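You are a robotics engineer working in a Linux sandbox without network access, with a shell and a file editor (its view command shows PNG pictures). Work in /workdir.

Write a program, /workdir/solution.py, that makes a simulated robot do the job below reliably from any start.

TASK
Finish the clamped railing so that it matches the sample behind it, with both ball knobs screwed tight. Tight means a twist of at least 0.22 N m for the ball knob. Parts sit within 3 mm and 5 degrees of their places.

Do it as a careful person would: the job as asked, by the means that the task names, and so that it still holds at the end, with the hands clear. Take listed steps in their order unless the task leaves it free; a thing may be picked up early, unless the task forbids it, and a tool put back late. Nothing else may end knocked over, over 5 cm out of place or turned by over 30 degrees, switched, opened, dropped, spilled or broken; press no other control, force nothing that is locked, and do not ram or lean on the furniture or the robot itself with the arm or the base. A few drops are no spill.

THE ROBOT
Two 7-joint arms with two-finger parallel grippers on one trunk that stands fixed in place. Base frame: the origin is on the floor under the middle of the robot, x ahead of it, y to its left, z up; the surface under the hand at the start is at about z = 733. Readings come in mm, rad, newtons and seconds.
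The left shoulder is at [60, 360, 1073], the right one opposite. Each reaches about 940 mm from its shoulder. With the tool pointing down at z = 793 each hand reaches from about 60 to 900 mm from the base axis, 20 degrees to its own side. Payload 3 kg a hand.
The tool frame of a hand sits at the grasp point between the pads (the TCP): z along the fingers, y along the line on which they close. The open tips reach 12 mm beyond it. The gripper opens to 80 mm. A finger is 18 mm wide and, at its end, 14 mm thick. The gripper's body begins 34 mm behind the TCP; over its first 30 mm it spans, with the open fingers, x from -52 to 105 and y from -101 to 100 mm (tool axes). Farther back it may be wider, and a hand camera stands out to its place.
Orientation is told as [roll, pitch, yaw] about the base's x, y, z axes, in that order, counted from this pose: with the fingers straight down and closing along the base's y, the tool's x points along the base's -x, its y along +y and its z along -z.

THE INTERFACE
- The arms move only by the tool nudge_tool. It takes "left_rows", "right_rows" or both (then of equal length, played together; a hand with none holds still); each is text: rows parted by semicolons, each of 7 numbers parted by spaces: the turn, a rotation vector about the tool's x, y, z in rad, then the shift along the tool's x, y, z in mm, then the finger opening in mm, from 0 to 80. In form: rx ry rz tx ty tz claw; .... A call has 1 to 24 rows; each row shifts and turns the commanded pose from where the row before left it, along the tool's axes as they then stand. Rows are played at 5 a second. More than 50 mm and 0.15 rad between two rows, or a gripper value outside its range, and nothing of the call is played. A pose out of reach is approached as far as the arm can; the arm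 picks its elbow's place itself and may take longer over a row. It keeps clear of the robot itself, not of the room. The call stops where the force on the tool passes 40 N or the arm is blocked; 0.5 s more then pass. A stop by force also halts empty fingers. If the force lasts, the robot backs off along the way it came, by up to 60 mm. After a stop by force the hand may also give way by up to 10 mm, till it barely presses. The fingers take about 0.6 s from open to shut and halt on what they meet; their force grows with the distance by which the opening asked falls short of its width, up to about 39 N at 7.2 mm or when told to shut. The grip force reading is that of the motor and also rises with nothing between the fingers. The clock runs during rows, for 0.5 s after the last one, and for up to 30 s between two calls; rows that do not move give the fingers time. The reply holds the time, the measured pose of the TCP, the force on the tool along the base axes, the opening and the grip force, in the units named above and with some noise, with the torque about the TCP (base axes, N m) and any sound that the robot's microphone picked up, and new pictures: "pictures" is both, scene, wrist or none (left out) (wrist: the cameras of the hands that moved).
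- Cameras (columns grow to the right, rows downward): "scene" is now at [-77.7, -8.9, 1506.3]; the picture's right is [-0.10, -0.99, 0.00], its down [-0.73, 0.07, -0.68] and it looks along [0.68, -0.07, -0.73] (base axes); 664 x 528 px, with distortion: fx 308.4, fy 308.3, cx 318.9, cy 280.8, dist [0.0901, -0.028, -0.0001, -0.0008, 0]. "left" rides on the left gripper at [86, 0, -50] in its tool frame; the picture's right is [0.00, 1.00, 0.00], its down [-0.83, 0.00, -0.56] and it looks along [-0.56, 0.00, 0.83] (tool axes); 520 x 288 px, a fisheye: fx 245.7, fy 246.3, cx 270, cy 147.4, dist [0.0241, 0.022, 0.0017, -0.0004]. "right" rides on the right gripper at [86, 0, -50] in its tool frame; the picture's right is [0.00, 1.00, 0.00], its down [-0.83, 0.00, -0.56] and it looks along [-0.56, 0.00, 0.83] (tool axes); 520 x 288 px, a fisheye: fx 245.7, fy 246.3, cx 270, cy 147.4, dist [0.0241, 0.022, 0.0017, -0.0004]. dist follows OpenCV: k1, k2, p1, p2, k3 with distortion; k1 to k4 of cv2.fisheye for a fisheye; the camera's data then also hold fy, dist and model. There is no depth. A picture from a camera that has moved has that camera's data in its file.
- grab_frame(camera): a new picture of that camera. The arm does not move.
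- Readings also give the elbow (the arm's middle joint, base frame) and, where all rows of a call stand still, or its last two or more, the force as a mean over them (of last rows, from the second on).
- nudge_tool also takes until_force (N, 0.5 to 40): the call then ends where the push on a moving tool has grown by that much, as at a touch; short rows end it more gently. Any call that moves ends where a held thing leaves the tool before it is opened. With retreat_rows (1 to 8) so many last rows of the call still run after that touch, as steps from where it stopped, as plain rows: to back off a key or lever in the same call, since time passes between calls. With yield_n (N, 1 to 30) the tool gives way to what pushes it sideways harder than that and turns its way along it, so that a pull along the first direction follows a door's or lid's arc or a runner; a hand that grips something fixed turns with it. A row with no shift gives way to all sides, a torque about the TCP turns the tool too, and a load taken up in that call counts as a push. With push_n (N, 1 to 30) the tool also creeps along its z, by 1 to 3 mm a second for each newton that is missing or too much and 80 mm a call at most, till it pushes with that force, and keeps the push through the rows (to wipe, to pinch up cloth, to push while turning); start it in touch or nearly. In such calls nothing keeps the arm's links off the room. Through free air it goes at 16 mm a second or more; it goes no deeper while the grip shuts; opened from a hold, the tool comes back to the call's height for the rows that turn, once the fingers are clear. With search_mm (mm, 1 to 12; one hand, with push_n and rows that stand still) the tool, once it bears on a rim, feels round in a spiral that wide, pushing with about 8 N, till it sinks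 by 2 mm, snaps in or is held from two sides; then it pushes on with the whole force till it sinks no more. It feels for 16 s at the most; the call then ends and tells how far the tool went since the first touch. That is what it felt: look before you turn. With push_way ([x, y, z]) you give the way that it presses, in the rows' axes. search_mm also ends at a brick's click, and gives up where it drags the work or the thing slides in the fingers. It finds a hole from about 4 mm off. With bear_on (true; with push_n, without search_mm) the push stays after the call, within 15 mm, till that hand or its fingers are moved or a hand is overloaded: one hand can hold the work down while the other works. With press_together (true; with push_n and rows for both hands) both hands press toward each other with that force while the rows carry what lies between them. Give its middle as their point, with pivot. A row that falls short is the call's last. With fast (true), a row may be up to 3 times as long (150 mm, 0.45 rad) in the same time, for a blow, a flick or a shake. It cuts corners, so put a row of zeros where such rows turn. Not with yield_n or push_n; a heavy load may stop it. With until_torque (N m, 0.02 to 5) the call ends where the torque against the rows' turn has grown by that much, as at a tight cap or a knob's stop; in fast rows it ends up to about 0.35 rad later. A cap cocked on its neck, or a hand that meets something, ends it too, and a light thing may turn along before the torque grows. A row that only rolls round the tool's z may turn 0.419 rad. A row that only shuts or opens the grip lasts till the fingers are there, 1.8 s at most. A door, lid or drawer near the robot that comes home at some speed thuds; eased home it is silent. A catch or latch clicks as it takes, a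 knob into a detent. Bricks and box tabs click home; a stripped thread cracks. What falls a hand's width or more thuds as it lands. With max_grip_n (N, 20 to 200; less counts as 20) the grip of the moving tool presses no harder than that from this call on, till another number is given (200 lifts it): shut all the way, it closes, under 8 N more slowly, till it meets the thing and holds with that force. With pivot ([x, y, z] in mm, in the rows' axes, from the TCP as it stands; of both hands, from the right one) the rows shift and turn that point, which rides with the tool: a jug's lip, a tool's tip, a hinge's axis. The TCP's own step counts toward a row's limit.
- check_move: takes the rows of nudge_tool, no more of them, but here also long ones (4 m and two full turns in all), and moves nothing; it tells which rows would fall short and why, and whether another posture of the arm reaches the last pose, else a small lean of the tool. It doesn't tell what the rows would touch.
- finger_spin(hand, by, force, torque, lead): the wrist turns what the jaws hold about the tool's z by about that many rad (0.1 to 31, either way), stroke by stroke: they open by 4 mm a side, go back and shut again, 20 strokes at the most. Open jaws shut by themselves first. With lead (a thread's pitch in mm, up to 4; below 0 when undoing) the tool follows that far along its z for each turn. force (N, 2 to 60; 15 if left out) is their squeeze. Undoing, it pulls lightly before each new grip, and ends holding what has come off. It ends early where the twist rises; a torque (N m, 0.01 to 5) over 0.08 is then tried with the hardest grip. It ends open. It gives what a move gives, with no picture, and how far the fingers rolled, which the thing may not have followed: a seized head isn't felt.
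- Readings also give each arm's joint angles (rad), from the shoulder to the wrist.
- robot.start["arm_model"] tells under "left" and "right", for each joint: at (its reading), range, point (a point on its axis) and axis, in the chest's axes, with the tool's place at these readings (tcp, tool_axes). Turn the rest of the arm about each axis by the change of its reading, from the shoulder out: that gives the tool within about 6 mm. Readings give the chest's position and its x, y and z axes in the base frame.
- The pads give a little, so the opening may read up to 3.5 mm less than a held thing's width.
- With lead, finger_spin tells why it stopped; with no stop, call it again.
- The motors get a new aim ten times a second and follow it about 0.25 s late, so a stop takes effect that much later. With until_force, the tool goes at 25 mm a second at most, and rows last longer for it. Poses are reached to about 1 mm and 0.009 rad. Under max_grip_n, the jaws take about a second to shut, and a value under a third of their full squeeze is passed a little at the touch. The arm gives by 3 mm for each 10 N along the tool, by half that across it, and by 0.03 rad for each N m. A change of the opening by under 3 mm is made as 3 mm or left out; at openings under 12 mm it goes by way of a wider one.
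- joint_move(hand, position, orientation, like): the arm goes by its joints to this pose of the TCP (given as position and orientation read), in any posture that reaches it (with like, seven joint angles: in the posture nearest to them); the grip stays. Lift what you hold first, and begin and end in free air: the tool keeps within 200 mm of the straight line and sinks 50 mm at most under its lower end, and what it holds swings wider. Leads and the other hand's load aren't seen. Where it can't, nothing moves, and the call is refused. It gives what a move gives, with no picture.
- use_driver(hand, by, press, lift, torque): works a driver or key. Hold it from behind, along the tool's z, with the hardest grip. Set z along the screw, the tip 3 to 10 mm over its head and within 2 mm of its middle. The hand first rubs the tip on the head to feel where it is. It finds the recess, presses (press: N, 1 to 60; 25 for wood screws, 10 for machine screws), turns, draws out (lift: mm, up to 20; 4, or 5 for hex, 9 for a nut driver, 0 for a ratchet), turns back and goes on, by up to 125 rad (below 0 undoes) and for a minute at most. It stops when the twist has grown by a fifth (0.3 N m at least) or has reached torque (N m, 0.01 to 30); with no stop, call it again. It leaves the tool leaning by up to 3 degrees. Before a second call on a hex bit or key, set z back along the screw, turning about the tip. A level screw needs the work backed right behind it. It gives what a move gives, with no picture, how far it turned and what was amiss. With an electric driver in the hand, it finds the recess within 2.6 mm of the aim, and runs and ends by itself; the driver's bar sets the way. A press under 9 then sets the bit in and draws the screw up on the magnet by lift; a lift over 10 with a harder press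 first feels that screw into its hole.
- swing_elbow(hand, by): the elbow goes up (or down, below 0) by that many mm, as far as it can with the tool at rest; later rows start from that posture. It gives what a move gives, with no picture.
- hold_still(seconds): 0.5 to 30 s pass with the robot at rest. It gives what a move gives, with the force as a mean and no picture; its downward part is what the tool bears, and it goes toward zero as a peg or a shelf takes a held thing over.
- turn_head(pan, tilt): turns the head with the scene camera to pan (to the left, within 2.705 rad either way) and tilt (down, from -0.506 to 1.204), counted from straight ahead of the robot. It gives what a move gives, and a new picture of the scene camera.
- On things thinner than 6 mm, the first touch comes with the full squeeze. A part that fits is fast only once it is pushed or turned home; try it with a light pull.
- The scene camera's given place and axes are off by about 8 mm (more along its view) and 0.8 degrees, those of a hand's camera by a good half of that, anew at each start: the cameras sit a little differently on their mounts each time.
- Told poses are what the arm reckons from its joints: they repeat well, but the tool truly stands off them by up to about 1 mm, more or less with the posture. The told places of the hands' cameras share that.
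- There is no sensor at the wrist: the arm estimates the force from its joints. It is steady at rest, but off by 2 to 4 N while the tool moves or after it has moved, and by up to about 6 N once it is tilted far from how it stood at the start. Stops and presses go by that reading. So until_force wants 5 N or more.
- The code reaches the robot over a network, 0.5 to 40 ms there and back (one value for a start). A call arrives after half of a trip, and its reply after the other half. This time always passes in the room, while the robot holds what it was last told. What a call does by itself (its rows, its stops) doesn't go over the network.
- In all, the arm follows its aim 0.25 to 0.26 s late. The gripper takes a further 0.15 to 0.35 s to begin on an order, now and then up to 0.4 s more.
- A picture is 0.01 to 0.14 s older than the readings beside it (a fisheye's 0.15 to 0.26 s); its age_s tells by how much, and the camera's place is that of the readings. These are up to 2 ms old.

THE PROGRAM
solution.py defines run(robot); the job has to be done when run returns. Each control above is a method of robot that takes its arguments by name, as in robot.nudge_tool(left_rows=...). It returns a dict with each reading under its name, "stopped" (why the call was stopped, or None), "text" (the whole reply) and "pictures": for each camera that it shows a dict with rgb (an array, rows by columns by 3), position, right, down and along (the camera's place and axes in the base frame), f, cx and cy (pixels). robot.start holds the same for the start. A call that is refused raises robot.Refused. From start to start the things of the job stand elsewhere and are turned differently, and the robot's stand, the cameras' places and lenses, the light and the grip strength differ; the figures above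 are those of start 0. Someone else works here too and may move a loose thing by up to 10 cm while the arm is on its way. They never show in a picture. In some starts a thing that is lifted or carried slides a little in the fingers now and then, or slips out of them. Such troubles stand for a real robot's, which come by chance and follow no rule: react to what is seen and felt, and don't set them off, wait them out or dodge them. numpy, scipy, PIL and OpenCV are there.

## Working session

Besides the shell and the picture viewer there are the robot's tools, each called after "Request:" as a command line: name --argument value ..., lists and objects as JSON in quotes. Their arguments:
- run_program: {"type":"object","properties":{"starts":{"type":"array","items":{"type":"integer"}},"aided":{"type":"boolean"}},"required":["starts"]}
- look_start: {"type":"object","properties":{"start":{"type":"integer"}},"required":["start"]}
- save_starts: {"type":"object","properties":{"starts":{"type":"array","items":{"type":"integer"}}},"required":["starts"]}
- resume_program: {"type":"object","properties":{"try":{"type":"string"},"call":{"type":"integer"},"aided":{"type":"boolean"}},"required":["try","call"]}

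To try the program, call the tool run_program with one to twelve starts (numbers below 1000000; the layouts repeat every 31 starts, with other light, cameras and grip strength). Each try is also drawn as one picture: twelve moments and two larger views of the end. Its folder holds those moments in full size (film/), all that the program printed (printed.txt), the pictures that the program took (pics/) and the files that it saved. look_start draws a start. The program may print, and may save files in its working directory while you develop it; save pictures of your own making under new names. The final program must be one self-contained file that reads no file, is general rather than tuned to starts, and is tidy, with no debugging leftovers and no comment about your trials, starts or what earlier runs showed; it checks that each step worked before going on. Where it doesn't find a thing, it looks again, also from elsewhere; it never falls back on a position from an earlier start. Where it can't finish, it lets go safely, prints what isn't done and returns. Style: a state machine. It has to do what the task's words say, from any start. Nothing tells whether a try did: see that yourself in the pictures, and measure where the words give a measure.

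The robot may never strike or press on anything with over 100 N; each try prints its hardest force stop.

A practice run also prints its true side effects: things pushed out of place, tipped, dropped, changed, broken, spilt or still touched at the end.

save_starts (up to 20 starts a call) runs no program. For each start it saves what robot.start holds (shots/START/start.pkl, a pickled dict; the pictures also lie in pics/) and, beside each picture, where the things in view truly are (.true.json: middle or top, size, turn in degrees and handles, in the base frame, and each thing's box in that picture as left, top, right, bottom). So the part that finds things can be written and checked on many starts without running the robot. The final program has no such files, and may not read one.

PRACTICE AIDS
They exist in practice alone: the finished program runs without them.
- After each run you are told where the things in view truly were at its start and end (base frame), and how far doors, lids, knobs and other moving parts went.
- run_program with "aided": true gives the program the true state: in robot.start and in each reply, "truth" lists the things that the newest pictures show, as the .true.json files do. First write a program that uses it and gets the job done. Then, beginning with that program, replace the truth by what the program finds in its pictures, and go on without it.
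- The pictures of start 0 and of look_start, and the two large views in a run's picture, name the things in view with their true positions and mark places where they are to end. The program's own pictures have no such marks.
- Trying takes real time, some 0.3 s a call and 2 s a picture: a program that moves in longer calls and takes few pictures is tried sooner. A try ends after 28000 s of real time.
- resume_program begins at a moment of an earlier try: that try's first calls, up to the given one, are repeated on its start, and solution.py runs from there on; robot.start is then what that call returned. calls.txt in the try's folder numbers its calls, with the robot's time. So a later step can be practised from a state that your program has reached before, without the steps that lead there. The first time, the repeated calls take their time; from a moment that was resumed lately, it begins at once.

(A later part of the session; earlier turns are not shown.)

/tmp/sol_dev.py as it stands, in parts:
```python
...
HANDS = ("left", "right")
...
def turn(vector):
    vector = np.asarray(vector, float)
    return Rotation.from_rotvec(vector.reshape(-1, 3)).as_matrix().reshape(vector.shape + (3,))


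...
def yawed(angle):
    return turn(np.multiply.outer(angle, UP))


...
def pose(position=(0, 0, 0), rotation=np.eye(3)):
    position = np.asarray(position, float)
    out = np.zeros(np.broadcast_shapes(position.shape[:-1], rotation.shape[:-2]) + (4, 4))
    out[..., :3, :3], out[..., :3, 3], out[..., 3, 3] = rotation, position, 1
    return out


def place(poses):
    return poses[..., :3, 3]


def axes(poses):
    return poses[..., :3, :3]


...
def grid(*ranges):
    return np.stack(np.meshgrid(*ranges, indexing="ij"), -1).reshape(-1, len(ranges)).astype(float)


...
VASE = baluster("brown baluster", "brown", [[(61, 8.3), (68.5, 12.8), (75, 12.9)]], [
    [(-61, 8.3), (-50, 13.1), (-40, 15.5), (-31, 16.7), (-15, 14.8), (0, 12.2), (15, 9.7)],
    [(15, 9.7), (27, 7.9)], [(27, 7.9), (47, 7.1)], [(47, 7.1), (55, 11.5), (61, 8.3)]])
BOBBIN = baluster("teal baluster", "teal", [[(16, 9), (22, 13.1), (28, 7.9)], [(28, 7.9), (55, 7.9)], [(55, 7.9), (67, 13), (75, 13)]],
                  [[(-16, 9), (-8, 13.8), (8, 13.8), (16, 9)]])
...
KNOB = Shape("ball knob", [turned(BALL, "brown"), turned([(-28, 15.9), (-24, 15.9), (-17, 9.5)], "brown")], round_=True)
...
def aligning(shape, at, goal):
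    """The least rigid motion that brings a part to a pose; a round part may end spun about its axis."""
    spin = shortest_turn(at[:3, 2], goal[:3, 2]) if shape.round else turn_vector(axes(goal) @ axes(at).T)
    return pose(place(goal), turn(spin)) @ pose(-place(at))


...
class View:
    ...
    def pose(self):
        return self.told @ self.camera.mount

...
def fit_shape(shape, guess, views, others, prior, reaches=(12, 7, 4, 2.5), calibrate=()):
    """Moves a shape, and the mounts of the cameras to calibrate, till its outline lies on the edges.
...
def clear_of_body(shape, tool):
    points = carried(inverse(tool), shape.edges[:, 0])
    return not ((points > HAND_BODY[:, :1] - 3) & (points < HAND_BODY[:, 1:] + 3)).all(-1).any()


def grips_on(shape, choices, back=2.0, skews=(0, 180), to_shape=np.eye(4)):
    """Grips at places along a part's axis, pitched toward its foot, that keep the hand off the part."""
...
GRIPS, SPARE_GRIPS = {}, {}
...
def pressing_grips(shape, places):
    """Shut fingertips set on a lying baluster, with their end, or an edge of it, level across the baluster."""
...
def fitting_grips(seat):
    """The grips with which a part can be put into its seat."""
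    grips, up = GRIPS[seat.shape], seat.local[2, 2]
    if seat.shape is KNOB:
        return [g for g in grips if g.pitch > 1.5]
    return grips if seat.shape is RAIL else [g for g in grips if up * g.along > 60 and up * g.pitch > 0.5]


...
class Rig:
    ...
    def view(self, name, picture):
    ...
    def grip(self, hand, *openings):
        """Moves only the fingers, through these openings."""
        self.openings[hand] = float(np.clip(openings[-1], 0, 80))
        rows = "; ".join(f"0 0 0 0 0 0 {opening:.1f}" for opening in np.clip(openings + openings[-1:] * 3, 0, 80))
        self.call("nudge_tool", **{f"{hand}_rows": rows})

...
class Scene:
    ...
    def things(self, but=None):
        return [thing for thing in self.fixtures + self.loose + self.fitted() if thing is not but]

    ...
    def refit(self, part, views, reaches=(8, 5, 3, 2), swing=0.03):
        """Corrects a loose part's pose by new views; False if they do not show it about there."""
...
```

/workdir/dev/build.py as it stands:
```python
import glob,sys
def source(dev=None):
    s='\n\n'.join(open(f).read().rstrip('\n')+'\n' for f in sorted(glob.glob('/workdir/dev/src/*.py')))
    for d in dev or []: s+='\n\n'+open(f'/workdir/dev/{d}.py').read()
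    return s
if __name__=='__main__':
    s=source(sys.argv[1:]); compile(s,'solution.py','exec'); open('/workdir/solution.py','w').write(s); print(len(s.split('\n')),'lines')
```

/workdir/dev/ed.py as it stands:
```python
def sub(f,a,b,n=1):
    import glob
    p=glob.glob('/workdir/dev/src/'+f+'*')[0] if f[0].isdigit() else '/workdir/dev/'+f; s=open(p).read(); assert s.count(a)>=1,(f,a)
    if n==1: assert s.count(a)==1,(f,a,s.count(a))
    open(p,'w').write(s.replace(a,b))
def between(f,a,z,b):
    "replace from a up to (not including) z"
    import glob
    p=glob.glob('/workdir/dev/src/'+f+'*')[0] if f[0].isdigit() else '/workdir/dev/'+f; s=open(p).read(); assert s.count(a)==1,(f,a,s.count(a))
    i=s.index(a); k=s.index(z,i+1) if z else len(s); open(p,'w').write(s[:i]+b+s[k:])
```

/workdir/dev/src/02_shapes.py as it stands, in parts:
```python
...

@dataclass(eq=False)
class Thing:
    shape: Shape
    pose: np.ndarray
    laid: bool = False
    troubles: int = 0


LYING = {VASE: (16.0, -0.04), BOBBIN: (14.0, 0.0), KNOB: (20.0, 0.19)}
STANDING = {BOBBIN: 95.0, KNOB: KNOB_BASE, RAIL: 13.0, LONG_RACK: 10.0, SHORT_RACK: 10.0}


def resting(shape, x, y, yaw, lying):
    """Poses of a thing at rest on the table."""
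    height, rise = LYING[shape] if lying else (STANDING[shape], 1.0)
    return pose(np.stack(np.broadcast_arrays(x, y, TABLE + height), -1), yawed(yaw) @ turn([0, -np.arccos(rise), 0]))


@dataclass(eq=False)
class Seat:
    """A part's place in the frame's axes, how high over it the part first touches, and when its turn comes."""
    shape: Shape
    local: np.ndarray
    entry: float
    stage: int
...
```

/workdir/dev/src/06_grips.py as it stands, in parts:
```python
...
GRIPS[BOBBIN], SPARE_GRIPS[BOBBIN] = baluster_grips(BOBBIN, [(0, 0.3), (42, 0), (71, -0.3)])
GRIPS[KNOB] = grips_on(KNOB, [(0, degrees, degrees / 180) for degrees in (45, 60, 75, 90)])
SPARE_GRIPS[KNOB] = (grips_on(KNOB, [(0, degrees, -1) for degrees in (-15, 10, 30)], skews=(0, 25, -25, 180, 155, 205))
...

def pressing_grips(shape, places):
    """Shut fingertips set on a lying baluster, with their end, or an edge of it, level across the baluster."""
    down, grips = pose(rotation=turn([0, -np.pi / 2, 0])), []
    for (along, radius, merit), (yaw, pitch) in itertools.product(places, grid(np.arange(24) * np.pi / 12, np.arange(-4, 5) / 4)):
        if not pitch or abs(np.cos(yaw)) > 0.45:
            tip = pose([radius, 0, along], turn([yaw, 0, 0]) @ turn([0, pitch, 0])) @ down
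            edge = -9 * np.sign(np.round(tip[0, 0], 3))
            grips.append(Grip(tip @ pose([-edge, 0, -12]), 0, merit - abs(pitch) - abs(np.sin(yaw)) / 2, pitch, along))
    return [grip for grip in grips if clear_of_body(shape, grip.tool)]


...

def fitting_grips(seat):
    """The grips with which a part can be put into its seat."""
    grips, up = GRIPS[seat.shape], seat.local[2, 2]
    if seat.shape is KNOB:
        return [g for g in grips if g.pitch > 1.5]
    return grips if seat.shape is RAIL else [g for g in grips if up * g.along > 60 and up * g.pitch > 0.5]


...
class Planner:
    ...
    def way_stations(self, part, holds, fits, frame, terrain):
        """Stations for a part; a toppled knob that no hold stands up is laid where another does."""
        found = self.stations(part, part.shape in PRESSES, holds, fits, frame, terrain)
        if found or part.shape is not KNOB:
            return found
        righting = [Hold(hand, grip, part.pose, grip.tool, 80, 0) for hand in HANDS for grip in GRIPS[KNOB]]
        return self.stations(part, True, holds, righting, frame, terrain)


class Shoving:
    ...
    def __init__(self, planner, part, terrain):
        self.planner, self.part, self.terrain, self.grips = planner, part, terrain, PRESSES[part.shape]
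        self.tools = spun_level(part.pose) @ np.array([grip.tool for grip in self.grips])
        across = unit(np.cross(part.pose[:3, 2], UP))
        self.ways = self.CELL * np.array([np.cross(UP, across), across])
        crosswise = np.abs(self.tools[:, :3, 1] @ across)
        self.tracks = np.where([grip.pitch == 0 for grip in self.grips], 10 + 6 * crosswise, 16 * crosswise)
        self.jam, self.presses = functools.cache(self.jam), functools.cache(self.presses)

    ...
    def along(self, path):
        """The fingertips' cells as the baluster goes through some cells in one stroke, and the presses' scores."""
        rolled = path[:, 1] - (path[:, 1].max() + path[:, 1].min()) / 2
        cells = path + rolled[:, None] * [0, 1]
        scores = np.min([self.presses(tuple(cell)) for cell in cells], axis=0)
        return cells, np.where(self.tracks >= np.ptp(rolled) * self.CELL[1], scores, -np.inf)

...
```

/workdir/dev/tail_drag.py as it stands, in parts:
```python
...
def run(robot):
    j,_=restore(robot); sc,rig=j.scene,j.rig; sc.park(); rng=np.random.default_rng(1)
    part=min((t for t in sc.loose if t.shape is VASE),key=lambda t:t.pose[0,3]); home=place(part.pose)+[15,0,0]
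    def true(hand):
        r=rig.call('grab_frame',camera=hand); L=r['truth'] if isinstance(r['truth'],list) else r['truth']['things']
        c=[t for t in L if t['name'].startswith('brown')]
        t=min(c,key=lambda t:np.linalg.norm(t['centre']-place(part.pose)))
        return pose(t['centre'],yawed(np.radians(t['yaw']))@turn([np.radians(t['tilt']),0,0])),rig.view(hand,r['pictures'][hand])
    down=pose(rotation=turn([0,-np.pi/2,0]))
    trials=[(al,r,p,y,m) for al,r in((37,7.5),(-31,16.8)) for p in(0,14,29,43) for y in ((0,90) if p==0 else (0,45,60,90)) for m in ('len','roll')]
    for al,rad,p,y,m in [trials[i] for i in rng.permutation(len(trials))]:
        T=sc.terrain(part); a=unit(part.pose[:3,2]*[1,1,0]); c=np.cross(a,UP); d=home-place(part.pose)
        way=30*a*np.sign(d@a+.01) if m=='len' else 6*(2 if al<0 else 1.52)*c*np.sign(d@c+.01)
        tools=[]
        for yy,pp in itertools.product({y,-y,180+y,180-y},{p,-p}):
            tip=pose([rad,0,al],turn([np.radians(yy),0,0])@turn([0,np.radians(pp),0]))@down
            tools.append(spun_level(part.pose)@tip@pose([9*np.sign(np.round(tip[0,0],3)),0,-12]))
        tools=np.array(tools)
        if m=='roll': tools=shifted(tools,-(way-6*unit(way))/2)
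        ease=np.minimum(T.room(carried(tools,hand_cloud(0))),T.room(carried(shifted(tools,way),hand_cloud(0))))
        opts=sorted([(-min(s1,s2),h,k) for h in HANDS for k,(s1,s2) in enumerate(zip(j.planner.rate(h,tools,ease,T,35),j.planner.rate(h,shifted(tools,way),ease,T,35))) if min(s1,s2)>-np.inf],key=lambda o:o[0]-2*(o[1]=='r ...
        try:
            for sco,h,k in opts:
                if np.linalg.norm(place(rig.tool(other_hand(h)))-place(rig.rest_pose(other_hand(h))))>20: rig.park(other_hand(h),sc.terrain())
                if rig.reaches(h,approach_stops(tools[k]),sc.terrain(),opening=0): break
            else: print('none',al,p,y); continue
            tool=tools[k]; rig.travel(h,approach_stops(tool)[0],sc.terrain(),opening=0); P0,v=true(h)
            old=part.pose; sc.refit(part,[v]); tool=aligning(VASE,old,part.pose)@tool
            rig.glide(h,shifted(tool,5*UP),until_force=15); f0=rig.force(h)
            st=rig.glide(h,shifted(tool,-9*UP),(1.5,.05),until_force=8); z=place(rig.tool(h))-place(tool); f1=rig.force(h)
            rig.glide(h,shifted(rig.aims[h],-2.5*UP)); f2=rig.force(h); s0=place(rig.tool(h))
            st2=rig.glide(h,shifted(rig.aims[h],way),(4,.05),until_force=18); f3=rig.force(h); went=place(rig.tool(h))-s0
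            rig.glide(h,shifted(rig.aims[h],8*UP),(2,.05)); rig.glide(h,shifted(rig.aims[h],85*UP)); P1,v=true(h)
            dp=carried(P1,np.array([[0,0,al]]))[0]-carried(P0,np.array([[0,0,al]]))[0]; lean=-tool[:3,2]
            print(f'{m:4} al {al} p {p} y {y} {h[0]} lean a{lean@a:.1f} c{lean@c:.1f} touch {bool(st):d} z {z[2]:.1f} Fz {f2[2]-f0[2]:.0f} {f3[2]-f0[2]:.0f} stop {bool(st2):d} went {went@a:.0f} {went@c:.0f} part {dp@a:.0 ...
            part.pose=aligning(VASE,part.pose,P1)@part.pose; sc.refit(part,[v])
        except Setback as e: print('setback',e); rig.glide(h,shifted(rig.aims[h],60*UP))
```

Request:
resume_program --try "021_start11" --call 59 --aided true

```text
start 11: the program ran to its end; ended at 1123 s after 509 calls; force stops 1, the hardest at 40 N; side effects: none; picture: runs/023_start11/film.png
truly, at the start (base frame, mm): brown vase baluster middle [835.0, 125.0, 749.0], turned -168.0 degrees; teal bobbin baluster middle [660.0, -310.0, 828.0], turned -90.0 degrees; brown vase baluster middle [797.0, 34.0, 749.0], turned 28.0 degrees; teal bobbin baluster middle [730.0, -310.0, 828.0], turned -90.0 degrees; brown vase baluster middle [624.0, 371.0, 749.0], turned 85.0 degrees; top rail middle [553.0, 17.0, 746.0], turned -92.0 degrees; ball knob middle [456.0, -242.0, 757.0], turned 137.0 degrees; ball knob middle [470.0, -348.0, 757.0], turned -66.0 degrees
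truly, at the end (base frame, mm): brown vase baluster middle [835.0, 125.0, 749.0], turned -168.0 degrees; teal bobbin baluster middle [660.0, -310.0, 828.0], turned -90.0 degrees; brown vase baluster middle [388.0, -14.0, 749.0], turned 178.0 degrees; teal bobbin baluster middle [730.0, -310.0, 828.0], turned -90.0 degrees; brown vase baluster middle [624.0, 371.0, 749.0], turned 85.0 degrees; top rail middle [553.0, 17.0, 746.0], turned -92.0 degrees; ball knob middle [456.0, -242.0, 757.0], turned 137.0 degrees; ball knob middle [470.0, -348.0, 757.0], turned -66.0 degrees
7 c0.0 touch 1 z 9.5 Fz 4 2 stop 0 went -1 9 part -71 -14 turn 149
len  al -31 p 29 y 0 r lean a-0.5 c0.0 touch 1 z -0.1 Fz 7 4 stop 0 went 29 0 part 23 -0 turn 0
roll al -31 p 0 y 0 r lean a0.0 c0.0 touch 1 z 0.3 Fz 4 5 stop 0 went 0 -12 part -1 -1 turn 8
roll al 37 p 0 y 0 r lean a0.0 c0.0 touch 1 z 0.3 Fz 7 6 stop 0 went -0 -9 part -0 -5 turn 2
roll al 37 p 14 y 90 r lean a0.0 c-0.2 touch 1 z 1.5 Fz 6 8 stop 0 went 0 -10 part -0 -5 turn 0
len  al -31 p 29 y 60 r lean a-0.2 c-0.4 touch 1 z 0.5 Fz 6 -1 stop 0 went -30 1 part 58 20 turn -159
roll al -31 p 29 y 90 r lean a0.0 c0.5 touch 0 z -8.6 Fz -1 -0 stop 0 went -1 11 part 59 24 turn 159
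roll al -31 p 29 y 60 r lean a-0.2 c-0.4 touch 1 z 0.4 Fz 8 6 stop 0 went -0 -13 part 0 -17 turn 1
len  al -31 p 43 y 0 r lean a-0.7 c-0.0 touch 1 z 0.0 Fz 9 -1 stop 0 went -30 0 part -3 -2 turn 0
len  al 37 p 43 y 90 r lean a0.0 c-0.7 touch 1 z 2.1 Fz 7 6 stop 0 went -29 -2 part -28 -1 turn 0
roll al -31 p 43 y 90 r lean a0.0 c-0.7 touch 0 z -8.8 Fz -1 -2 stop 0 went 0 -12 part 65 -47 turn 149
len  al -31 p 14 y 45 r lean a0.2 c0.2 touch 0 z -9.0 Fz -0 0 stop 0 went -30 1 part -16 0 turn 0
len  al 37 p 0 y 90 r lean a0.0 c-0.0 touch 1 z 11.2 Fz -9 -6 stop 0 went 29 1 part 24 1 turn 0
len  al -31 p 29 y 45 r lean a0.4 c0.3 touch 0 z -8.3 Fz -1 -1 stop 0 went -31 -0 part -11 -1 turn -2
len  al 37 p 29 y 0 r lean a0.5 c-0.0 touch 1 z 9.9 Fz -4 -3 stop 0 went -29 -0 part -29 1 turn 0
len  al 37 p 14 y 90 r lean a0.0 c0.2 touch 1 z 11.1 Fz 5 7 stop 0 went 29 0 part 25 -1 turn 0
len  al -31 p 14 y 60 r lean a0.2 c0.2 touch 0 z -9.1 Fz 3 2 stop 0 went 30 1 part 22 5 turn -1
roll al 37 p 14 y 0 r lean a0.3 c-0.0 touch 1 z 9.8 Fz -5 -4 stop 0 went 0 9 part -1 5 turn 0
len  al 37 p 14 y 60 r lean a0.2 c0.2 touch 1 z 10.4 Fz 4 6 stop 0 went -28 0 part -25 -3 turn 0
len  al -31 p 14 y 0 r lean a0.3 c-0.0 touch 0 z -8.8 Fz 1 3 stop 0 went 30 0 part 23 1 turn 0
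roll al -31 p 29 y 0 r lean a0.5 c0.0 touch 0 z -8.9 Fz 0 -1 stop 0 went -0 12 part 0 6 turn 2
len  al -31 p 29 y 90 r lean a0.0 c0.5 touch 0 z -8.6 Fz 4 -0 stop 0 went -30 -0 part -23 -1 turn -4
len  al 37 p 29 y 90 r lean a0.0 c0.5 touch 1 z 10.8 Fz 7 3 stop 0 went 29 0 part 25 -0 turn 0
roll al 37 p 29 y 0 r lean a0.5 c0.0 touch 1 z 9.8 Fz -4 -6 stop 0 went -1 9 part -1 4 turn 2
len  al -31 p 14 y 90 r lean a0.0 c0.2 touch 0 z -9.0 Fz 11 7 stop 0 went -29 0 part -30 -0 turn -1
roll al -31 p 43 y 45 r lean a0.5 c-0.5 touch 0 z -8.5 Fz 1 -0 stop 0 went -0 12 part 0 0 turn 0
```

```bash
cd /workdir/dev; export OMP_NUM_THREADS=1 OPENBLAS_NUM_THREADS=1; head -8 ../runs/023_start11/printed.txt; python3 - <<'E'
s=open('tail_drag.py').read()
s=s.replace("""        return pose(t['centre'],yawed(np.radians(t['yaw']))@turn([np.radians(t['tilt']),0,0])),rig.view(hand,r['pictures'][hand])""",
"""        v=rig.view(hand,r['pictures'][hand]); part.pose=pose(t['centre'],axes(part.pose)); p=part.pose
        fits=[fit_shape(VASE,pose(place(p),yawed(w)@axes(p)),[v],sc.things(part),lambda at:np.append((place(at)-place(p))/.5,(at[2,2]+.04)/.004),(14,8,5,3,2)) for w in(0,-.2,.2)]
        part.pose=max(fits,key=lambda f:f.count).pose
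        return part.pose,v""")
s=s.replace("opening=0); P0,v=true(h)\n            old=part.pose; sc.refit(part,[v]);","opening=0); old=part.pose; P0,v=true(h);")
s=s.replace("            part.pose=aligning(VASE,part.pose,P1)@part.pose; sc.refit(part,[v])\n","")
s=s.replace("for m in ('len','roll')]","for m in ('len','roll','len')]")
open('tail_drag.py','w').write(s)
E
python3 build.py tail_state tail_drag
```

```text
roll al -31 p 14 y 90 r lean a0.0 c-0.2 touch 1 z -0.0 Fz 6 3 stop 0 went 0 -12 part 0 -4 turn 1
len  al 37 p 14 y 45 r lean a-0.1 c-0.2 touch 1 z 1.9 Fz 5 5 stop 0 went 29 -0 part 30 0 turn 0
len  al -31 p 0 y 0 r lean a0.0 c0.0 touch 1 z 0.4 Fz 6 7 stop 0 went -28 0 part -18 0 turn 0
len  al -31 p 0 y 90 r lean a0.0 c-0.0 touch 1 z 0.2 Fz 6 3 stop 0 went -29 0 part -21 1 turn 1
len  al 37 p 29 y 45 r lean a-0.3 c0.3 touch 1 z 0.5 Fz 7 5 stop 0 went 29 0 part 24 -0 turn 1
len  al 37 p 43 y 0 r lean a-0.7 c-0.0 touch 1 z -0.5 Fz 8 9 stop 0 went -28 -1 part -16 0 turn -1
len  al -31 p 43 y 45 r lean a-0.4 c0.5 touch 1 z 0.1 Fz 6 -0 stop 0 went 31 -0 part 30 110 turn 63
len  al 37 p 43 y 60 r lean a0.4 c-0.6 touch 0 z -9.1 Fz 0 -1 stop 0 went 30 -0 part 0 0 turn 0
2233 lines
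```

Request:
resume_program --try "021_start11" --call 59 --aided true

```text
start 11: the program ran to its end; ended at 1664 s after 770 calls; force stops 3, the hardest at 40 N; side effects: none; picture: runs/024_start11/film.png
truly, at the start (base frame, mm): brown vase baluster middle [835.0, 125.0, 749.0], turned -168.0 degrees; teal bobbin baluster middle [660.0, -310.0, 828.0], turned -90.0 degrees; brown vase baluster middle [797.0, 34.0, 749.0], turned 28.0 degrees; teal bobbin baluster middle [730.0, -310.0, 828.0], turned -90.0 degrees; brown vase baluster middle [624.0, 371.0, 749.0], turned 85.0 degrees; top rail middle [553.0, 17.0, 746.0], turned -92.0 degrees; ball knob middle [456.0, -242.0, 757.0], turned 137.0 degrees; ball knob middle [470.0, -348.0, 757.0], turned -66.0 degrees
truly, at the end (base frame, mm): brown vase baluster middle [835.0, 125.0, 749.0], turned -168.0 degrees; teal bobbin baluster middle [660.0, -310.0, 828.0], turned -90.0 degrees; brown vase baluster middle [414.0, -17.0, 749.0], turned 169.0 degrees; teal bobbin baluster middle [730.0, -310.0, 828.0], turned -90.0 degrees; brown vase baluster middle [624.0, 371.0, 749.0], turned 85.0 degrees; top rail middle [553.0, 17.0, 746.0], turned -92.0 degrees; ball knob middle [456.0, -242.0, 757.0], turned 137.0 degrees; ball knob middle [470.0, -348.0, 757.0], turned -66.0 degrees
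 0 r lean a0.0 c-0.0 touch 1 z 0.1 Fz 7 6 stop 0 went -0 -9 part -0 -4 turn -1
len  al 37 p 14 y 45 r lean a-0.1 c-0.2 touch 1 z 1.8 Fz 4 4 stop 0 went 28 -0 part 29 -1 turn 0
len  al 37 p 14 y 60 r lean a-0.1 c-0.2 touch 1 z 2.0 Fz 5 5 stop 0 went -29 -1 part -18 -2 turn 0
roll al -31 p 43 y 90 r lean a0.0 c-0.7 touch 0 z -8.9 Fz 0 -0 stop 0 went 0 -12 part 2 -41 turn -5
len  al -31 p 29 y 60 r lean a-0.2 c-0.4 touch 1 z 0.1 Fz 14 6 stop 0 went -29 1 part -22 -6 turn -2
len  al 37 p 0 y 90 r lean a0.0 c0.0 touch 1 z 2.4 Fz 6 4 stop 0 went 29 -0 part 29 0 turn -0
roll al 37 p 43 y 90 r lean a0.0 c0.7 touch 1 z 2.0 Fz 5 8 stop 0 went -1 10 part 1 4 turn 1
roll al 37 p 14 y 45 r lean a-0.1 c-0.2 touch 1 z 1.4 Fz 6 8 stop 0 went -0 9 part -0 4 turn 1
roll al -31 p 14 y 90 r lean a0.0 c-0.2 touch 1 z -0.3 Fz 4 4 stop 0 went 0 12 part 0 5 turn 1
len  al 37 p 29 y 60 r lean a-0.2 c-0.4 touch 1 z -0.0 Fz 5 10 stop 0 went -30 0 part -12 -2 turn -2
roll al -31 p 43 y 45 r lean a-0.5 c0.5 touch 1 z -0.7 Fz 7 6 stop 0 went -0 11 part 0 6 turn -1
len  al -31 p 43 y 90 r lean a0.0 c0.7 touch 1 z -0.5 Fz 5 8 stop 0 went -29 0 part -21 1 turn 0
len  al -31 p 14 y 45 r lean a-0.1 c-0.2 touch 1 z 0.0 Fz 6 -2 stop 0 went 31 1 part 1 -0 turn -0
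len  al -31 p 14 y 0 r lean a-0.2 c-0.0 touch 1 z 0.1 Fz 6 6 stop 0 went 29 -0 part 29 -0 turn 0
len  al 37 p 0 y 0 r lean a0.0 c0.0 touch 1 z 0.3 Fz 8 7 stop 0 went -29 -0 part -27 -0 turn 0
len  al -31 p 0 y 0 r lean a0.0 c0.0 touch 1 z 0.1 Fz 6 -1 stop 0 went 30 -0 part 6 0 turn -0
len  al -31 p 43 y 0 r lean a-0.7 c-0.0 touch 1 z -0.5 Fz 8 -1 stop 0 went 31 1 part 0 -0 turn 0
len  al -31 p 14 y 45 r lean a-0.1 c-0.2 touch 1 z 0.1 Fz 4 -2 stop 0 went 30 0 part 2 -0 turn -0
len  al 37 p 43 y 60 r lean a-0.3 c0.6 touch 1 z -0.0 Fz 8 4 stop 0 went 28 -0 part 26 -1 turn 3
len  al -31 p 29 y 90 r lean a0.0 c-0.5 touch 1 z -0.2 Fz 6 6 stop 0 went -29 0 part -21 -0 turn -0
len  al -31 p 43 y 0 r lean a-0.7 c-0.0 touch 1 z -0.9 Fz 8 0 stop 0 went 31 1 part -0 -0 turn 0
len  al 37 p 43 y 0 r lean a-0.7 c0.0 touch 1 z -0.2 Fz 5 4 stop 0 went 29 0 part 20 -1 turn -0
len  al 37 p 43 y 90 r lean a0.0 c0.7 touch 1 z 1.8 Fz 6 6 stop 0 went -28 0 part -28 0 turn 0
roll al -31 p 0 y 90 r lean a0.0 c-0.0 touch 1 z 0.0 Fz 6 5 stop 0 went 0 12 part 0 6 turn 1
len  al -31 p 43 y 45 r lean a-0.5 c0.5 touch 1 z -0.6 Fz 7 -1 stop 0 went 31 0 part -0 0 turn 0
len  al -31 p 14 y 90 r lean a0.0 c-0.2 touch 1 z -0.0 Fz 6 5 stop 0 went 29 0 part 26 -0 turn -0
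```

```bash
cd /workdir/runs; sort -k1,1 -k3,3n -k5,5n -k7,7n 024_start11/printed.txt | cut -c1-110
```

```text
len  al -31 p 0 y 0 r lean a0.0 c0.0 touch 1 z 0.1 Fz 6 -1 stop 0 went 30 -0 part 6 0 turn -0
len  al -31 p 0 y 0 r lean a0.0 c0.0 touch 1 z 0.2 Fz 4 4 stop 0 went -29 1 part -12 1 turn 0
len  al -31 p 0 y 90 r lean a0.0 c-0.0 touch 1 z 0.1 Fz 4 5 stop 0 went -29 0 part -20 -1 turn -0
len  al -31 p 0 y 90 r lean a0.0 c-0.0 touch 1 z 0.2 Fz 4 7 stop 0 went -29 -0 part -21 -0 turn -0
len  al -31 p 14 y 0 r lean a-0.2 c-0.0 touch 1 z 0.1 Fz 6 6 stop 0 went 29 -0 part 29 -0 turn 0
len  al -31 p 14 y 0 r lean a-0.2 c0.0 touch 1 z 0.1 Fz 8 4 stop 0 went 29 1 part 29 -0 turn 0
len  al -31 p 14 y 45 r lean a-0.1 c-0.2 touch 1 z 0.0 Fz 6 -2 stop 0 went 31 1 part 1 -0 turn -0
len  al -31 p 14 y 45 r lean a-0.1 c-0.2 touch 1 z 0.1 Fz 4 -2 stop 0 went 30 0 part 2 -0 turn -0
len  al -31 p 14 y 60 r lean a-0.1 c-0.2 touch 1 z 0.2 Fz 6 1 stop 0 went 31 1 part 18 -24 turn -4
len  al -31 p 14 y 60 r lean a-0.1 c-0.2 touch 1 z 0.3 Fz 6 6 stop 0 went -29 -0 part -22 -0 turn 0
len  al -31 p 14 y 90 r lean a0.0 c-0.2 touch 1 z -0.0 Fz 6 5 stop 0 went 29 0 part 26 -0 turn -0
len  al -31 p 14 y 90 r lean a0.0 c-0.2 touch 1 z 0.2 Fz 7 8 stop 0 went -29 0 part -20 1 turn 0
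len  al -31 p 29 y 0 r lean a-0.4 c-0.0 touch 1 z -0.2 Fz 3 5 stop 0 went 27 -0 part 29 1 turn -0
len  al -31 p 29 y 0 r lean a-0.4 c-0.0 touch 1 z -0.4 Fz 5 0 stop 0 went -29 0 part -0 0 turn 0
len  al -31 p 29 y 45 r lean a-0.3 c-0.3 touch 1 z -0.3 Fz 7 -0 stop 0 went -31 1 part -3 0 turn 0
len  al -31 p 29 y 45 r lean a-0.3 c-0.3 touch 1 z -0.4 Fz 4 -1 stop 0 went -30 0 part 0 0 turn 0
len  al -31 p 29 y 60 r lean a-0.2 c-0.4 touch 1 z 0.1 Fz 14 6 stop 0 went -29 1 part -22 -6 turn -2
len  al -31 p 29 y 60 r lean a-0.2 c-0.4 touch 1 z 0.2 Fz 5 -1 stop 0 went -29 1 part -8 8 turn -5
len  al -31 p 29 y 90 r lean a0.0 c-0.5 touch 1 z -0.2 Fz 6 6 stop 0 went -29 0 part -21 -0 turn -0
len  al -31 p 29 y 90 r lean a0.0 c-0.5 touch 1 z 0.1 Fz 6 4 stop 0 went 29 1 part 24 0 turn -0
len  al -31 p 43 y 0 r lean a-0.7 c-0.0 touch 1 z -0.5 Fz 8 -1 stop 0 went 31 1 part 0 -0 turn 0
len  al -31 p 43 y 0 r lean a-0.7 c-0.0 touch 1 z -0.9 Fz 8 0 stop 0 went 31 1 part -0 -0 turn 0
len  al -31 p 43 y 45 r lean a-0.5 c-0.5 touch 1 z -0.4 Fz 8 -0 stop 0 went -29 2 part -0 0 turn 2
len  al -31 p 43 y 45 r lean a-0.5 c0.5 touch 1 z -0.6 Fz 7 -1 stop 0 went 31 0 part -0 0 turn 0
len  al -31 p 43 y 60 r lean a-0.3 c-0.6 touch 1 z -0.3 Fz 5 -0 stop 0 went -29 1 part -0 31 turn 4
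len  al -31 p 43 y 60 r lean a-0.3 c0.6 touch 1 z -0.3 Fz 7 5 stop 0 went 29 -1 part 26 -1 turn -0
len  al -31 p 43 y 90 r lean a0.0 c-0.7 touch 1 z -0.3 Fz 4 9 stop 0 went -30 0 part -21 0 turn 0
len  al -31 p 43 y 90 r lean a0.0 c0.7 touch 1 z -0.5 Fz 5 8 stop 0 went -29 0 part -21 1 turn 0
len  al 37 p 0 y 0 r lean a0.0 c0.0 touch 1 z 0.3 Fz 6 6 stop 0 went 28 -0 part 27 -0 turn -0
len  al 37 p 0 y 0 r lean a0.0 c0.0 touch 1 z 0.3 Fz 8 7 stop 0 went -29 -0 part -27 -0 turn 0
len  al 37 p 0 y 90 r lean a0.0 c-0.0 touch 1 z 2.5 Fz 5 7 stop 0 went 29 -1 part 30 -1 turn 0
len  al 37 p 0 y 90 r lean a0.0 c0.0 touch 1 z 2.4 Fz 6 4 stop 0 went 29 -0 part 29 0 turn -0
len  al 37 p 14 y 0 r lean a-0.2 c-0.0 touch 1 z -0.2 Fz 3 6 stop 0 went 29 1 part 30 2 turn -0
len  al 37 p 14 y 0 r lean a-0.2 c0.0 touch 1 z -0.4 Fz 5 5 stop 0 went 30 -1 part 30 -0 turn -0
len  al 37 p 14 y 45 r lean a-0.1 c-0.2 touch 1 z 1.7 Fz 7 0 stop 1 went -17 0 part -18 3 turn -3
len  al 37 p 14 y 45 r lean a-0.1 c-0.2 touch 1 z 1.8 Fz 4 4 stop 0 went 28 -0 part 29 -1 turn 0
len  al 37 p 14 y 60 r lean a-0.1 c-0.2 touch 1 z 1.5 Fz 5 5 stop 0 went 29 1 part 30 -1 turn -1
len  al 37 p 14 y 60 r lean a-0.1 c-0.2 touch 1 z 2.0 Fz 5 5 stop 0 went -29 -1 part -18 -2 turn 0
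len  al 37 p 14 y 90 r lean a0.0 c-0.2 touch 1 z 2.0 Fz 4 4 stop 0 went -29 -0 part -27 0 turn 0
len  al 37 p 14 y 90 r lean a0.0 c-0.2 touch 1 z 2.5 Fz 5 6 stop 0 went -30 0 part -27 0 turn 0
len  al 37 p 29 y 0 r lean a-0.4 c-0.0 touch 1 z -0.3 Fz 8 6 stop 0 went -29 -0 part -21 1 turn 1
len  al 37 p 29 y 0 r lean a-0.4 c0.0 touch 1 z -0.1 Fz 4 8 stop 0 went -30 -0 part -19 0 turn -0
len  al 37 p 29 y 45 r lean a-0.3 c-0.3 touch 1 z -0.2 Fz 5 3 stop 0 went 29 0 part 24 2 turn -1
len  al 37 p 29 y 45 r lean a-0.3 c-0.3 touch 1 z 0.1 Fz 10 9 stop 0 went -31 -1 part -21 -0 turn -2
len  al 37 p 29 y 60 r lean a-0.2 c-0.4 touch 1 z -0.0 Fz 5 10 stop 0 went -30 0 part -12 -2 turn -2
len  al 37 p 29 y 60 r lean a-0.2 c-0.4 touch 1 z 0.1 Fz 8 7 stop 0 went 28 -0 part 29 0 turn 0
len  al 37 p 29 y 90 r lean a0.0 c-0.5 touch 1 z 1.5 Fz 4 -1 stop 0 went -29 0 part -20 8 turn 3
len  al 37 p 29 y 90 r lean a0.0 c-0.5 touch 1 z 2.1 Fz 6 4 stop 0 went 29 1 part 30 1 turn 1
len  al 37 p 43 y 0 r lean a-0.7 c-0.0 touch 1 z -0.3 Fz 8 8 stop 0 went -29 -0 part -23 0 turn 0
len  al 37 p 43 y 0 r lean a-0.7 c0.0 touch 1 z -0.2 Fz 5 4 stop 0 went 29 0 part 20 -1 turn -0
len  al 37 p 43 y 45 r lean a-0.4 c0.5 touch 1 z -0.3 Fz 8 10 stop 0 went -30 0 part -12 24 turn 3
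len  al 37 p 43 y 45 r lean a-0.5 c0.5 touch 1 z -0.1 Fz 8 16 stop 0 went -29 -1 part -0 20 turn 3
len  al 37 p 43 y 60 r lean a-0.3 c0.6 touch 1 z -0.0 Fz 8 4 stop 0 went 28 -0 part 26 -1 turn 3
len  al 37 p 43 y 60 r lean a-0.3 c0.6 touch 1 z -0.1 Fz 9 9 stop 0 went -29 1 part -18 2 turn 0
len  al 37 p 43 y 90 r lean a0.0 c0.7 touch 1 z 1.8 Fz 6 6 stop 0 went -28 0 part -28 0 turn 0
len  al 37 p 43 y 90 r lean a0.0 c0.7 touch 1 z 2.1 Fz 4 3 stop 0 went -29 1 part -27 -0 turn 0
roll al -31 p 0 y 0 r lean a0.0 c-0.0 touch 1 z 0.3 Fz 5 8 stop 0 went 0 11 part 0 6 turn 1
roll al -31 p 0 y 90 r lean a0.0 c-0.0 touch 1 z 0.0 Fz 6 5 stop 0 went 0 12 part 0 6 turn 1
roll al -31 p 14 y 0 r lean a-0.2 c-0.0 touch 1 z -0.2 Fz 4 4 stop 0 went -0 -12 part -0 -5 turn -1
roll al -31 p 14 y 45 r lean a-0.1 c-0.2 touch 1 z -0.1 Fz 9 6 stop 0 went 0 -12 part -1 -6 turn -1
roll al -31 p 14 y 60 r lean a-0.1 c-0.2 touch 1 z 0.2 Fz 3 6 stop 0 went -0 -13 part 0 -5 turn -0
roll al -31 p 14 y 90 r lean a0.0 c-0.2 touch 1 z -0.3 Fz 4 4 stop 0 went 0 12 part 0 5 turn 1
roll al -31 p 29 y 0 r lean a-0.4 c-0.0 touch 1 z -0.3 Fz 5 6 stop 0 went -0 -12 part -0 -6 turn -0
roll al -31 p 29 y 45 r lean a-0.3 c-0.3 touch 1 z -0.2 Fz 6 4 stop 0 went 0 -12 part -0 -5 turn -0
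roll al -31 p 29 y 60 r lean a-0.2 c-0.4 touch 1 z -0.7 Fz 5 7 stop 0 went 0 12 part -0 6 turn 1
roll al -31 p 29 y 90 r lean a0.0 c-0.5 touch 1 z -0.4 Fz 4 5 stop 0 went 0 12 part 0 5 turn 0
roll al -31 p 43 y 0 r lean a-0.7 c-0.0 touch 1 z -0.5 Fz 11 9 stop 0 went 0 -11 part 0 -5 turn -0
roll al -31 p 43 y 45 r lean a-0.5 c0.5 touch 1 z -0.7 Fz 7 6 stop 0 went -0 11 part 0 6 turn -1
roll al -31 p 43 y 60 r lean a-0.3 c-0.6 touch 1 z -1.6 Fz 5 4 stop 0 went -0 -11 part -0 -16 turn 2
roll al -31 p 43 y 90 r lean a0.0 c-0.7 touch 0 z -8.9 Fz 0 -0 stop 0 went 0 -12 part 2 -41 turn -5
roll al 37 p 0 y 0 r lean a0.0 c-0.0 touch 1 z 0.1 Fz 7 6 stop 0 went -0 -9 part -0 -4 turn -1
roll al 37 p 0 y 90 r lean a0.0 c-0.0 touch 1 z 2.6 Fz 4 8 stop 0 went 0 -8 part 0 -4 turn -1
roll al 37 p 14 y 0 r lean a-0.2 c-0.0 touch 1 z -0.2 Fz 7 6 stop 0 went -0 -8 part 0 -5 turn -1
roll al 37 p 14 y 45 r lean a-0.1 c-0.2 touch 1 z 1.4 Fz 6 8 stop 0 went -0 9 part -0 4 turn 1
roll al 37 p 14 y 60 r lean a-0.1 c-0.2 touch 1 z 1.7 Fz 5 8 stop 0 went -0 -10 part 1 -4 turn -1
roll al 37 p 14 y 90 r lean a0.0 c-0.2 touch 1 z 1.7 Fz 4 3 stop 0 went 1 10 part 0 7 turn 1
roll al 37 p 29 y 0 r lean a-0.4 c-0.0 touch 1 z -0.2 Fz 6 5 stop 0 went -0 -9 part -0 -5 turn -1
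roll al 37 p 29 y 45 r lean a-0.3 c0.3 touch 1 z -0.3 Fz 3 7 stop 0 went -0 9 part 0 21 turn 3
roll al 37 p 29 y 60 r lean a-0.2 c-0.4 touch 1 z -0.2 Fz 5 0 stop 1 went -0 -1 part 0 -1 turn -0
roll al 37 p 29 y 90 r lean a0.0 c-0.5 touch 1 z 1.8 Fz 7 4 stop 0 went -0 -10 part 1 -5 turn -1
roll al 37 p 43 y 0 r lean a-0.7 c-0.0 touch 1 z -0.3 Fz 10 8 stop 0 went 0 -9 part 0 -7 turn -1
roll al 37 p 43 y 45 r lean a-0.4 c0.5 touch 1 z -0.1 Fz 8 8 stop 0 went 0 -9 part 1 -16 turn -3
roll al 37 p 43 y 60 r lean a-0.3 c-0.6 touch 1 z -0.1 Fz 12 9 stop 0 went 0 -9 part 1 -20 turn -3
roll al 37 p 43 y 90 r lean a0.0 c0.7 touch 1 z 2.0 Fz 5 8 stop 0 went -1 10 part 1 4 turn 1
```

```bash
cd /workdir/runs; grep -h "search_mm" 0{18,19,21}_*/log.txt | sed 's/^[^>]*> //' | sed 's/\[.*//; s/-\?[0-9.]\+/N/g' | sort | uniq -c | cut -c1-420; grep -h -B1 -A0 "search_mm" 0{19,21}_*/log.txt | grep lower | awk '{printf "%s ",$NF}'; echo; for f in 0{19,21}_*/log.txt; do grep -B1 "SCREW" $f | grep lower | awk '{printf "%s ",$NF}'; done; echo; grep -h finger_spin 0{19,21}_*/log.txt | sed 's/^[^>]*> //' | sed 's/\[.*//; s/-\?[0-9.]\+/N/g' | sort | uniq -c | cut -c1-320
```

```text
     10 stopped in row N (left hand): it sank and bears again, or is held from two sides; the commanded pose is now the measured one 
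      4 stopped in row N (right hand): it sank and bears again, or is held from two sides; the commanded pose is now the measured one 
8.7 14.0 9.2 14.1 14.4 10.0 14.5 13.8 11.1 14.2 8.7 
7.3 7.1 6.8 6.4 7.2 8.0 7.9 6.5 8.4 8.2 6.9 7.7 7.7 6.5 7.0 8.0 7.3 5.5 7.5 6.7 5.5 8.4 6.3 8.2 6.2 5.5 6.0 7.1 6.8 7.6 7.8 8.3 7.1 7.3 6.3 8.5 7.3 8.0 7.4 7.3 7.8 7.5 
     95 None 
      1 the grip shut on nothing 
      9 the jaws are shut, and hold nothing 
     90 the twist at the wrist rose to the torque asked for 
```

```bash
cd /workdir/runs; grep -h "search_mm" 021_start10/log.txt | head -3 | cut -c1-520;  cd ../dev; grep -n "FIT ball" ../runs/021_start10/log.txt | head -2; awk '/FIT ball/{p=1} p' ../runs/021_start10/log.txt | grep -E "fitted|lower|FIT|SETB|SCREW" | head -24 | cut -c1-130
```

```text
[844s c322]     nudge_tool left {'push_n': 10, 'search_mm': 5} -> stopped in row 2 (left hand): it sank and bears again, or is held from two sides; the commanded pose is now the measured one [690.7 177.9 984. ] F [-5.3  3.1  2.3] w 37.4   
[858s c328]     nudge_tool left {'push_n': 10, 'search_mm': 5} -> stopped in row 2 (left hand): it sank and bears again, or is held from two sides; the commanded pose is now the measured one [690.9 177.7 983.5] F [0.2 1.6 1.2] w 37.4   
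[870s c334]     nudge_tool left {'push_n': 10, 'search_mm': 5} -> stopped in row 2 (left hand): it sank and bears again, or is held from two sides; the commanded pose is now the measured one [691.1 178.  983.2] F [-1.4  1.8  2. ] w 37.4   
133:[585s c276] FIT ball knob [ 552.7 -331.   855.7] r(0,90,t-0)o62s2.5 seat 
153:[822s c309] FIT ball knob [ 545.3 -254.6  858.4] l(0,90,t-0)o62s2.5 seat 
[585s c276] FIT ball knob [ 552.7 -331.   855.7] r(0,90,t-0)o62s2.5 seat 
[593s c280]       fit#75 fitted KNOB [89, 90] sup 0.93 n 26 err 0.7 moved [-0.2 -0.1 -0.3] 0.4
[596s c282]     lower -> 6.2
[596s c282] SCREW
[817s c308]       fit#81 fitted KNOB [96] sup 1.00 n 25 err 0.7 moved [0.9 0.1 0.2] 1.0
[822s c309] FIT ball knob [ 545.3 -254.6  858.4] l(0,90,t-0)o62s2.5 seat 
[829s c313]       fit#84 fitted KNOB [97, 98] sup 0.50 n 15 err 0.6 moved [-1.1  0.8  0.4] 1.4
[829s c313]       fit#85 fitted KNOB [97, 98] sup 0.48 n 14 err 0.6 moved [-1.7  1.1  0.7] 2.2
[829s c313]       fit#86 fitted KNOB [97, 98] sup 0.61 n 19 err 0.7 moved [-1.1  0.8  0.7] 1.6
[829s c313]       fit#87 fitted KNOB [97, 98] sup 0.45 n 14 err 0.6 moved [-1.9  1.2  0.4] 2.4
[829s c313]       fit#88 fitted KNOB [97, 98] sup 0.36 n 12 err 0.7 moved [-0.8  0.9  1. ] 1.6
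[829s c313]       fit#89 fitted KNOB [97, 98] sup 0.27 n 10 err 0.6 moved [-1.8  1.4 -0.2] 2.3
[829s c313]       fit#90 fitted KNOB [97, 98] sup 0.43 n 12 err 0.6 moved [-0.2  0.9  0.7] 1.2
[829s c313]       fit#91 fitted KNOB [97, 98] sup 0.22 n 9 err 0.8 moved [-2.2  1.4 -0.7] 2.7
[829s c313]       fit#92 fitted KNOB [97, 98] sup 0.50 n 13 err 0.6 moved [-0.   0.6  0.6] 0.9
[829s c313]       fit#93 fitted KNOB [97, 98] sup 0.28 n 11 err 0.8 moved [-2.1  1.2 -1.1] 2.7
[829s c313]       fit#94 fitted KNOB [97, 98] sup 0.35 n 9 err 0.8 moved [ 0.1  0.7 -0.2] 0.8
[829s c313]       fit#95 fitted KNOB [97, 98] sup 0.25 n 8 err 1.3 moved [ 3.3 -0.3  4.6] 5.8
[829s c313]       fit#96 fitted KNOB [97, 98] sup 0.25 n 8 err 1.4 moved [2.4 0.1 2.8] 3.8
[829s c313]       fit#97 fitted KNOB [97, 98] sup 0.34 n 11 err 0.8 moved [ 2.6 -0.2  8. ] 8.4
[829s c313]       fit#98 fitted KNOB [97, 98] sup 0.12 n 4 err 1.5 moved [ 0.9 -0.1  1.2] 1.5
[829s c313]       fit#99 fitted KNOB [97, 98] sup 0.42 n 13 err 0.8 moved [ 4.2 -0.6  7.8] 8.9
[829s c313]       fit#100 fitted KNOB [97, 98] sup 0.11 n 4 err 1.5 moved [-2.   1.  -1.3] 2.7
[829s c313]       fit#101 fitted KNOB [97, 98] sup 0.50 n 13 err 0.7 moved [ 5.8 -1.4  7. ] 9.2
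```

```bash
cd /workdir/dev; export OMP_NUM_THREADS=1 OPENBLAS_NUM_THREADS=1; cat ed.py; python3 - <<'E'
from ed import *
between('06','def pressing_grips(','def fitting_grips(','''@dataclass(eq=False)
class Press(Grip):
    """Shut fingertips set on a lying baluster: how far it can roll under them, and whether they can drag it."""
    track: float
    drags: bool


def presses_on(shape, places):
    """The farther the fingers lean, the squarer they have to stand to the baluster; a neck gives them most hold."""
    down, presses = pose(rotation=turn([0, -np.pi / 2, 0])), []
    for (along, radius), (yaw, pitch) in itertools.product(places, grid(np.arange(24) * np.pi / 12, np.arange(-3, 4) / 4)):
        neck, askew, across = radius < 10, abs(np.sin(2 * yaw)), abs(np.cos(yaw))
        if abs(pitch) < (0.8 if askew < 0.1 and neck else 0.6 if askew < 0.6 else 0.3):
            tip = pose([radius, 0, along], turn([yaw, 0, 0]) @ turn([0, pitch, 0])) @ down
            tool = tip @ pose([9 * np.sign(np.round(tip[0, 0], 3)), 0, -12])
            track = 6.5 + 10 * across if pitch else 10 + 6 * across
            presses.append(Press(tool, 0, neck / 2 - abs(pitch) * (1 + askew), pitch, along, track, neck or across < 0.3))
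    return [press for press in presses if clear_of_body(shape, press.tool)]


PRESSES = {VASE: presses_on(VASE, [(-31, 17), (37, 7.5)]), BOBBIN: presses_on(BOBBIN, [(0, 14), (42, 8), (-42, 8)])}


''')
sub('06',"""        crosswise = np.abs(self.tools[:, :3, 1] @ across)
        self.tracks = np.where([grip.pitch == 0 for grip in self.grips], 10 + 6 * crosswise, 16 * crosswise)
""","""        self.tracks, self.drags = np.array([(press.track, press.drags) for press in self.grips]).T
""")
sub('06',"""        return cells, np.where(self.tracks >= np.ptp(rolled) * self.CELL[1], scores, -np.inf)""",
"""        able = (self.tracks >= np.ptp(rolled) * self.CELL[1]) & (self.drags >= path[:, 0].ptp().clip(0, 1))
        return cells, np.where(able, scores, -np.inf)""".replace("path[:, 0].ptp().clip(0, 1)","min(np.ptp(path[:, 0]), 1)"))
sub('06',"for degrees in (45, 60, 75, 90)])","for degrees in (50, 75, 90)]) + RIGHTING_GRIPS")
sub('06',"GRIPS[KNOB] = grips_on(","RIGHTING_GRIPS = grips_on(KNOB, [(0, 65, 0.3)], skews=[0]) + grips_on(KNOB, [(0, 35, 0.3)], skews=[180])\nGRIPS[KNOB] = grips_on(")
sub('06',"for hand in HANDS for grip in GRIPS[KNOB]]","for hand in HANDS for grip in RIGHTING_GRIPS]")
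E
cat t18.py t37.py t34.py
```

```text
def sub(f,a,b,n=1):
    import glob
    p=glob.glob('/workdir/dev/src/'+f+'*')[0] if f[0].isdigit() else '/workdir/dev/'+f; s=open(p).read(); assert s.count(a)>=1,(f,a)
    if n==1: assert s.count(a)==1,(f,a,s.count(a))
    open(p,'w').write(s.replace(a,b))
def between(f,a,z,b):
    "replace from a up to (not including) z"
    import glob
    p=glob.glob('/workdir/dev/src/'+f+'*')[0] if f[0].isdigit() else '/workdir/dev/'+f; s=open(p).read(); assert s.count(a)==1,(f,a,s.count(a))
    i=s.index(a); k=s.index(z,i+1) if z else len(s); open(p,'w').write(s[:i]+b+s[k:])
# offline dry run of the whole plan (no physics)
from S import *
def dry(s):
    j=offline_job(s); sc,rig=j.scene,j.rig; out=[]; hist=[]; nm={VASE:'VASE',BOBBIN:'BOBBIN',KNOB:'KNOB',RAIL:'RAIL'}; t0=time.time()
    def travel(hand,goal,terrain,load=None,opening=None):
        p=rig.route(hand,goal,terrain,load,opening)
        if p is None: return False
        teleport(j,hand,goal,rig.arms[hand].follow(rig.joints(hand),p)[-1]); return True
    rig.travel=travel
    for it in range(35):
        for h in HANDS: teleport(j,h,rig.rest_pose(h)); rig.readings[h+'_gripper_width']=80
        if not sc.open_seats(): out.append('DONE'); break
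        hist.append([(nm[t.shape],t.pose,t.laid) for t in sc.loose]); pickle.dump(hist,open(f'/tmp/hist{s}.pkl','wb'))
        T=sc.terrain(); step=next((st for st in j.tactics.steps() if j.feasible(st,T)),None)
        if step is None: out.append('STUCK'); break
        j.step=step; h=step.hold; tag=step.part.shape.name[:2]+gs(h)
        if step.stroke is not None: step.part.pose=shifted(step.part.pose,step.shift); out.append(f'SHOVE{step.shift[:2].round()}'+tag); continue
        travel(h.hand,approach_stops(h.tool)[0],T); sc.loose.remove(step.part); j.held=inverse(h.tool)@h.part_pose; rig.readings[h.hand+'_gripper_width']=h.grip.width-1
        want=step.seat
        try: n=j.carry().__name__
        except Setback as e: out.append(tag+'!!'+str(e)); break
        if n=='fit': step.seat.part=step.part; step.part.pose=sc.frame@step.seat.local; out.append((tag if h.score<1 or step.hold.score<0.5 else tag[:3])+(f'>{step.hold.score:.1f}' if step.hold.score<0.5 else '>'))
        else: step.part.pose=step.hold.part_pose; step.part.laid=True; sc.loose.append(step.part); out.append((tag if h.score<1 else tag[:3])+('_NOSEAT' if want else '_'))
    print(s,' '.join(out),f'{time.time()-t0:.0f}s',flush=True)
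for s in map(int,sys.argv[1:]): dry(s)
from S import *
s=int(sys.argv[1]); j=offline_job(s); sc,rig=j.scene,j.rig
for h in HANDS: teleport(j,h,rig.rest_pose(h))
part=max([t for t in sc.loose if t.shape is VASE],key=lambda t:t.pose[0,3]); sc.loose=[part]; T=sc.terrain(part)
S_=Shoving(j.planner,part,T); print(place(part.pose),S_.ways)
f=lambda p:(f'{p:2.0f}' if p>-9 else ' x')
for r in range(-9,3):
    line=''
    for d in range(-2,15):
        if S_.jam((d,r))>S_.jam((0,0)): line+='     .   '; continue
        k=best_score(j.planner.picks(Thing(VASE,S_.moved((d,r))),T))
        line+=''.join(f(S_.along(np.array([(d,r),(d+a,r+b)]))[1].max()) for a,b in((1,0),(0,-1),(1,-1)))+('/'+f(k) if k>-9 else '   ')
    print(f'{r:3d}',line)
from S import *
D=Dump('019_start28')
for k,s in enumerate(D.d['states']):
    if s[1]>395: print(k,s[0],s[1],[(n,place(p).round(1),p[:3,2].round(2)) for n,p,l in s[4]])
n=len(D.d['views']); print(n)
k=[k for k,s in enumerate(D.d['states']) if s[0]=='choose'][-1]; j=D.job(k)
if j.scene.loose:
    p=j.scene.loose[0]; T=j.scene.terrain(p); H=j.planner.picks(p,T); print([gs(h) for h in H]); print(j.tactics.next_fits(p))
    V=[D.view(i) for i in range(n-8,n)]
    sheet([overlay(v,[(KNOB,p.pose)],j.scene.things(p),sc=6,crop=20) for v in V if v.project(place(p.pose))[1]])
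```

```bash
cd /workdir/dev; export OMP_NUM_THREADS=1 OPENBLAS_NUM_THREADS=1; (timeout 560 python3 t18.py 25 1 > /tmp/o1 2>&1 &) ; timeout 560 python3 t18.py 8 27; sleep 5; cat /tmp/o1
```

```text
8 brr_ brr> brl> ter> ter> STUCK 40s
25 tor_ SHOVE[ 6. -1.]brr(37,29,t-2)o0s1.4 SHOVE[  1. -25.]brr(37,29,t-2)o0s1.9 SHOVE[  3. -13.]brr(37,29,t-2)o0s1.6 SHOVE[  3. -13.]brr(37,29,t-2)o0s1.1 SHOVE[ -5. -48.]brr(37,29,t-2)o0s1.3 brr(36,0,t-12)o21s-0.7_ brr> brl_ brr> brr_ brl> ter> ter> tor> bar> bar_ bal> DONE 117s
1 brl> brl_ brr> ter> ter> STUCK 48s
```

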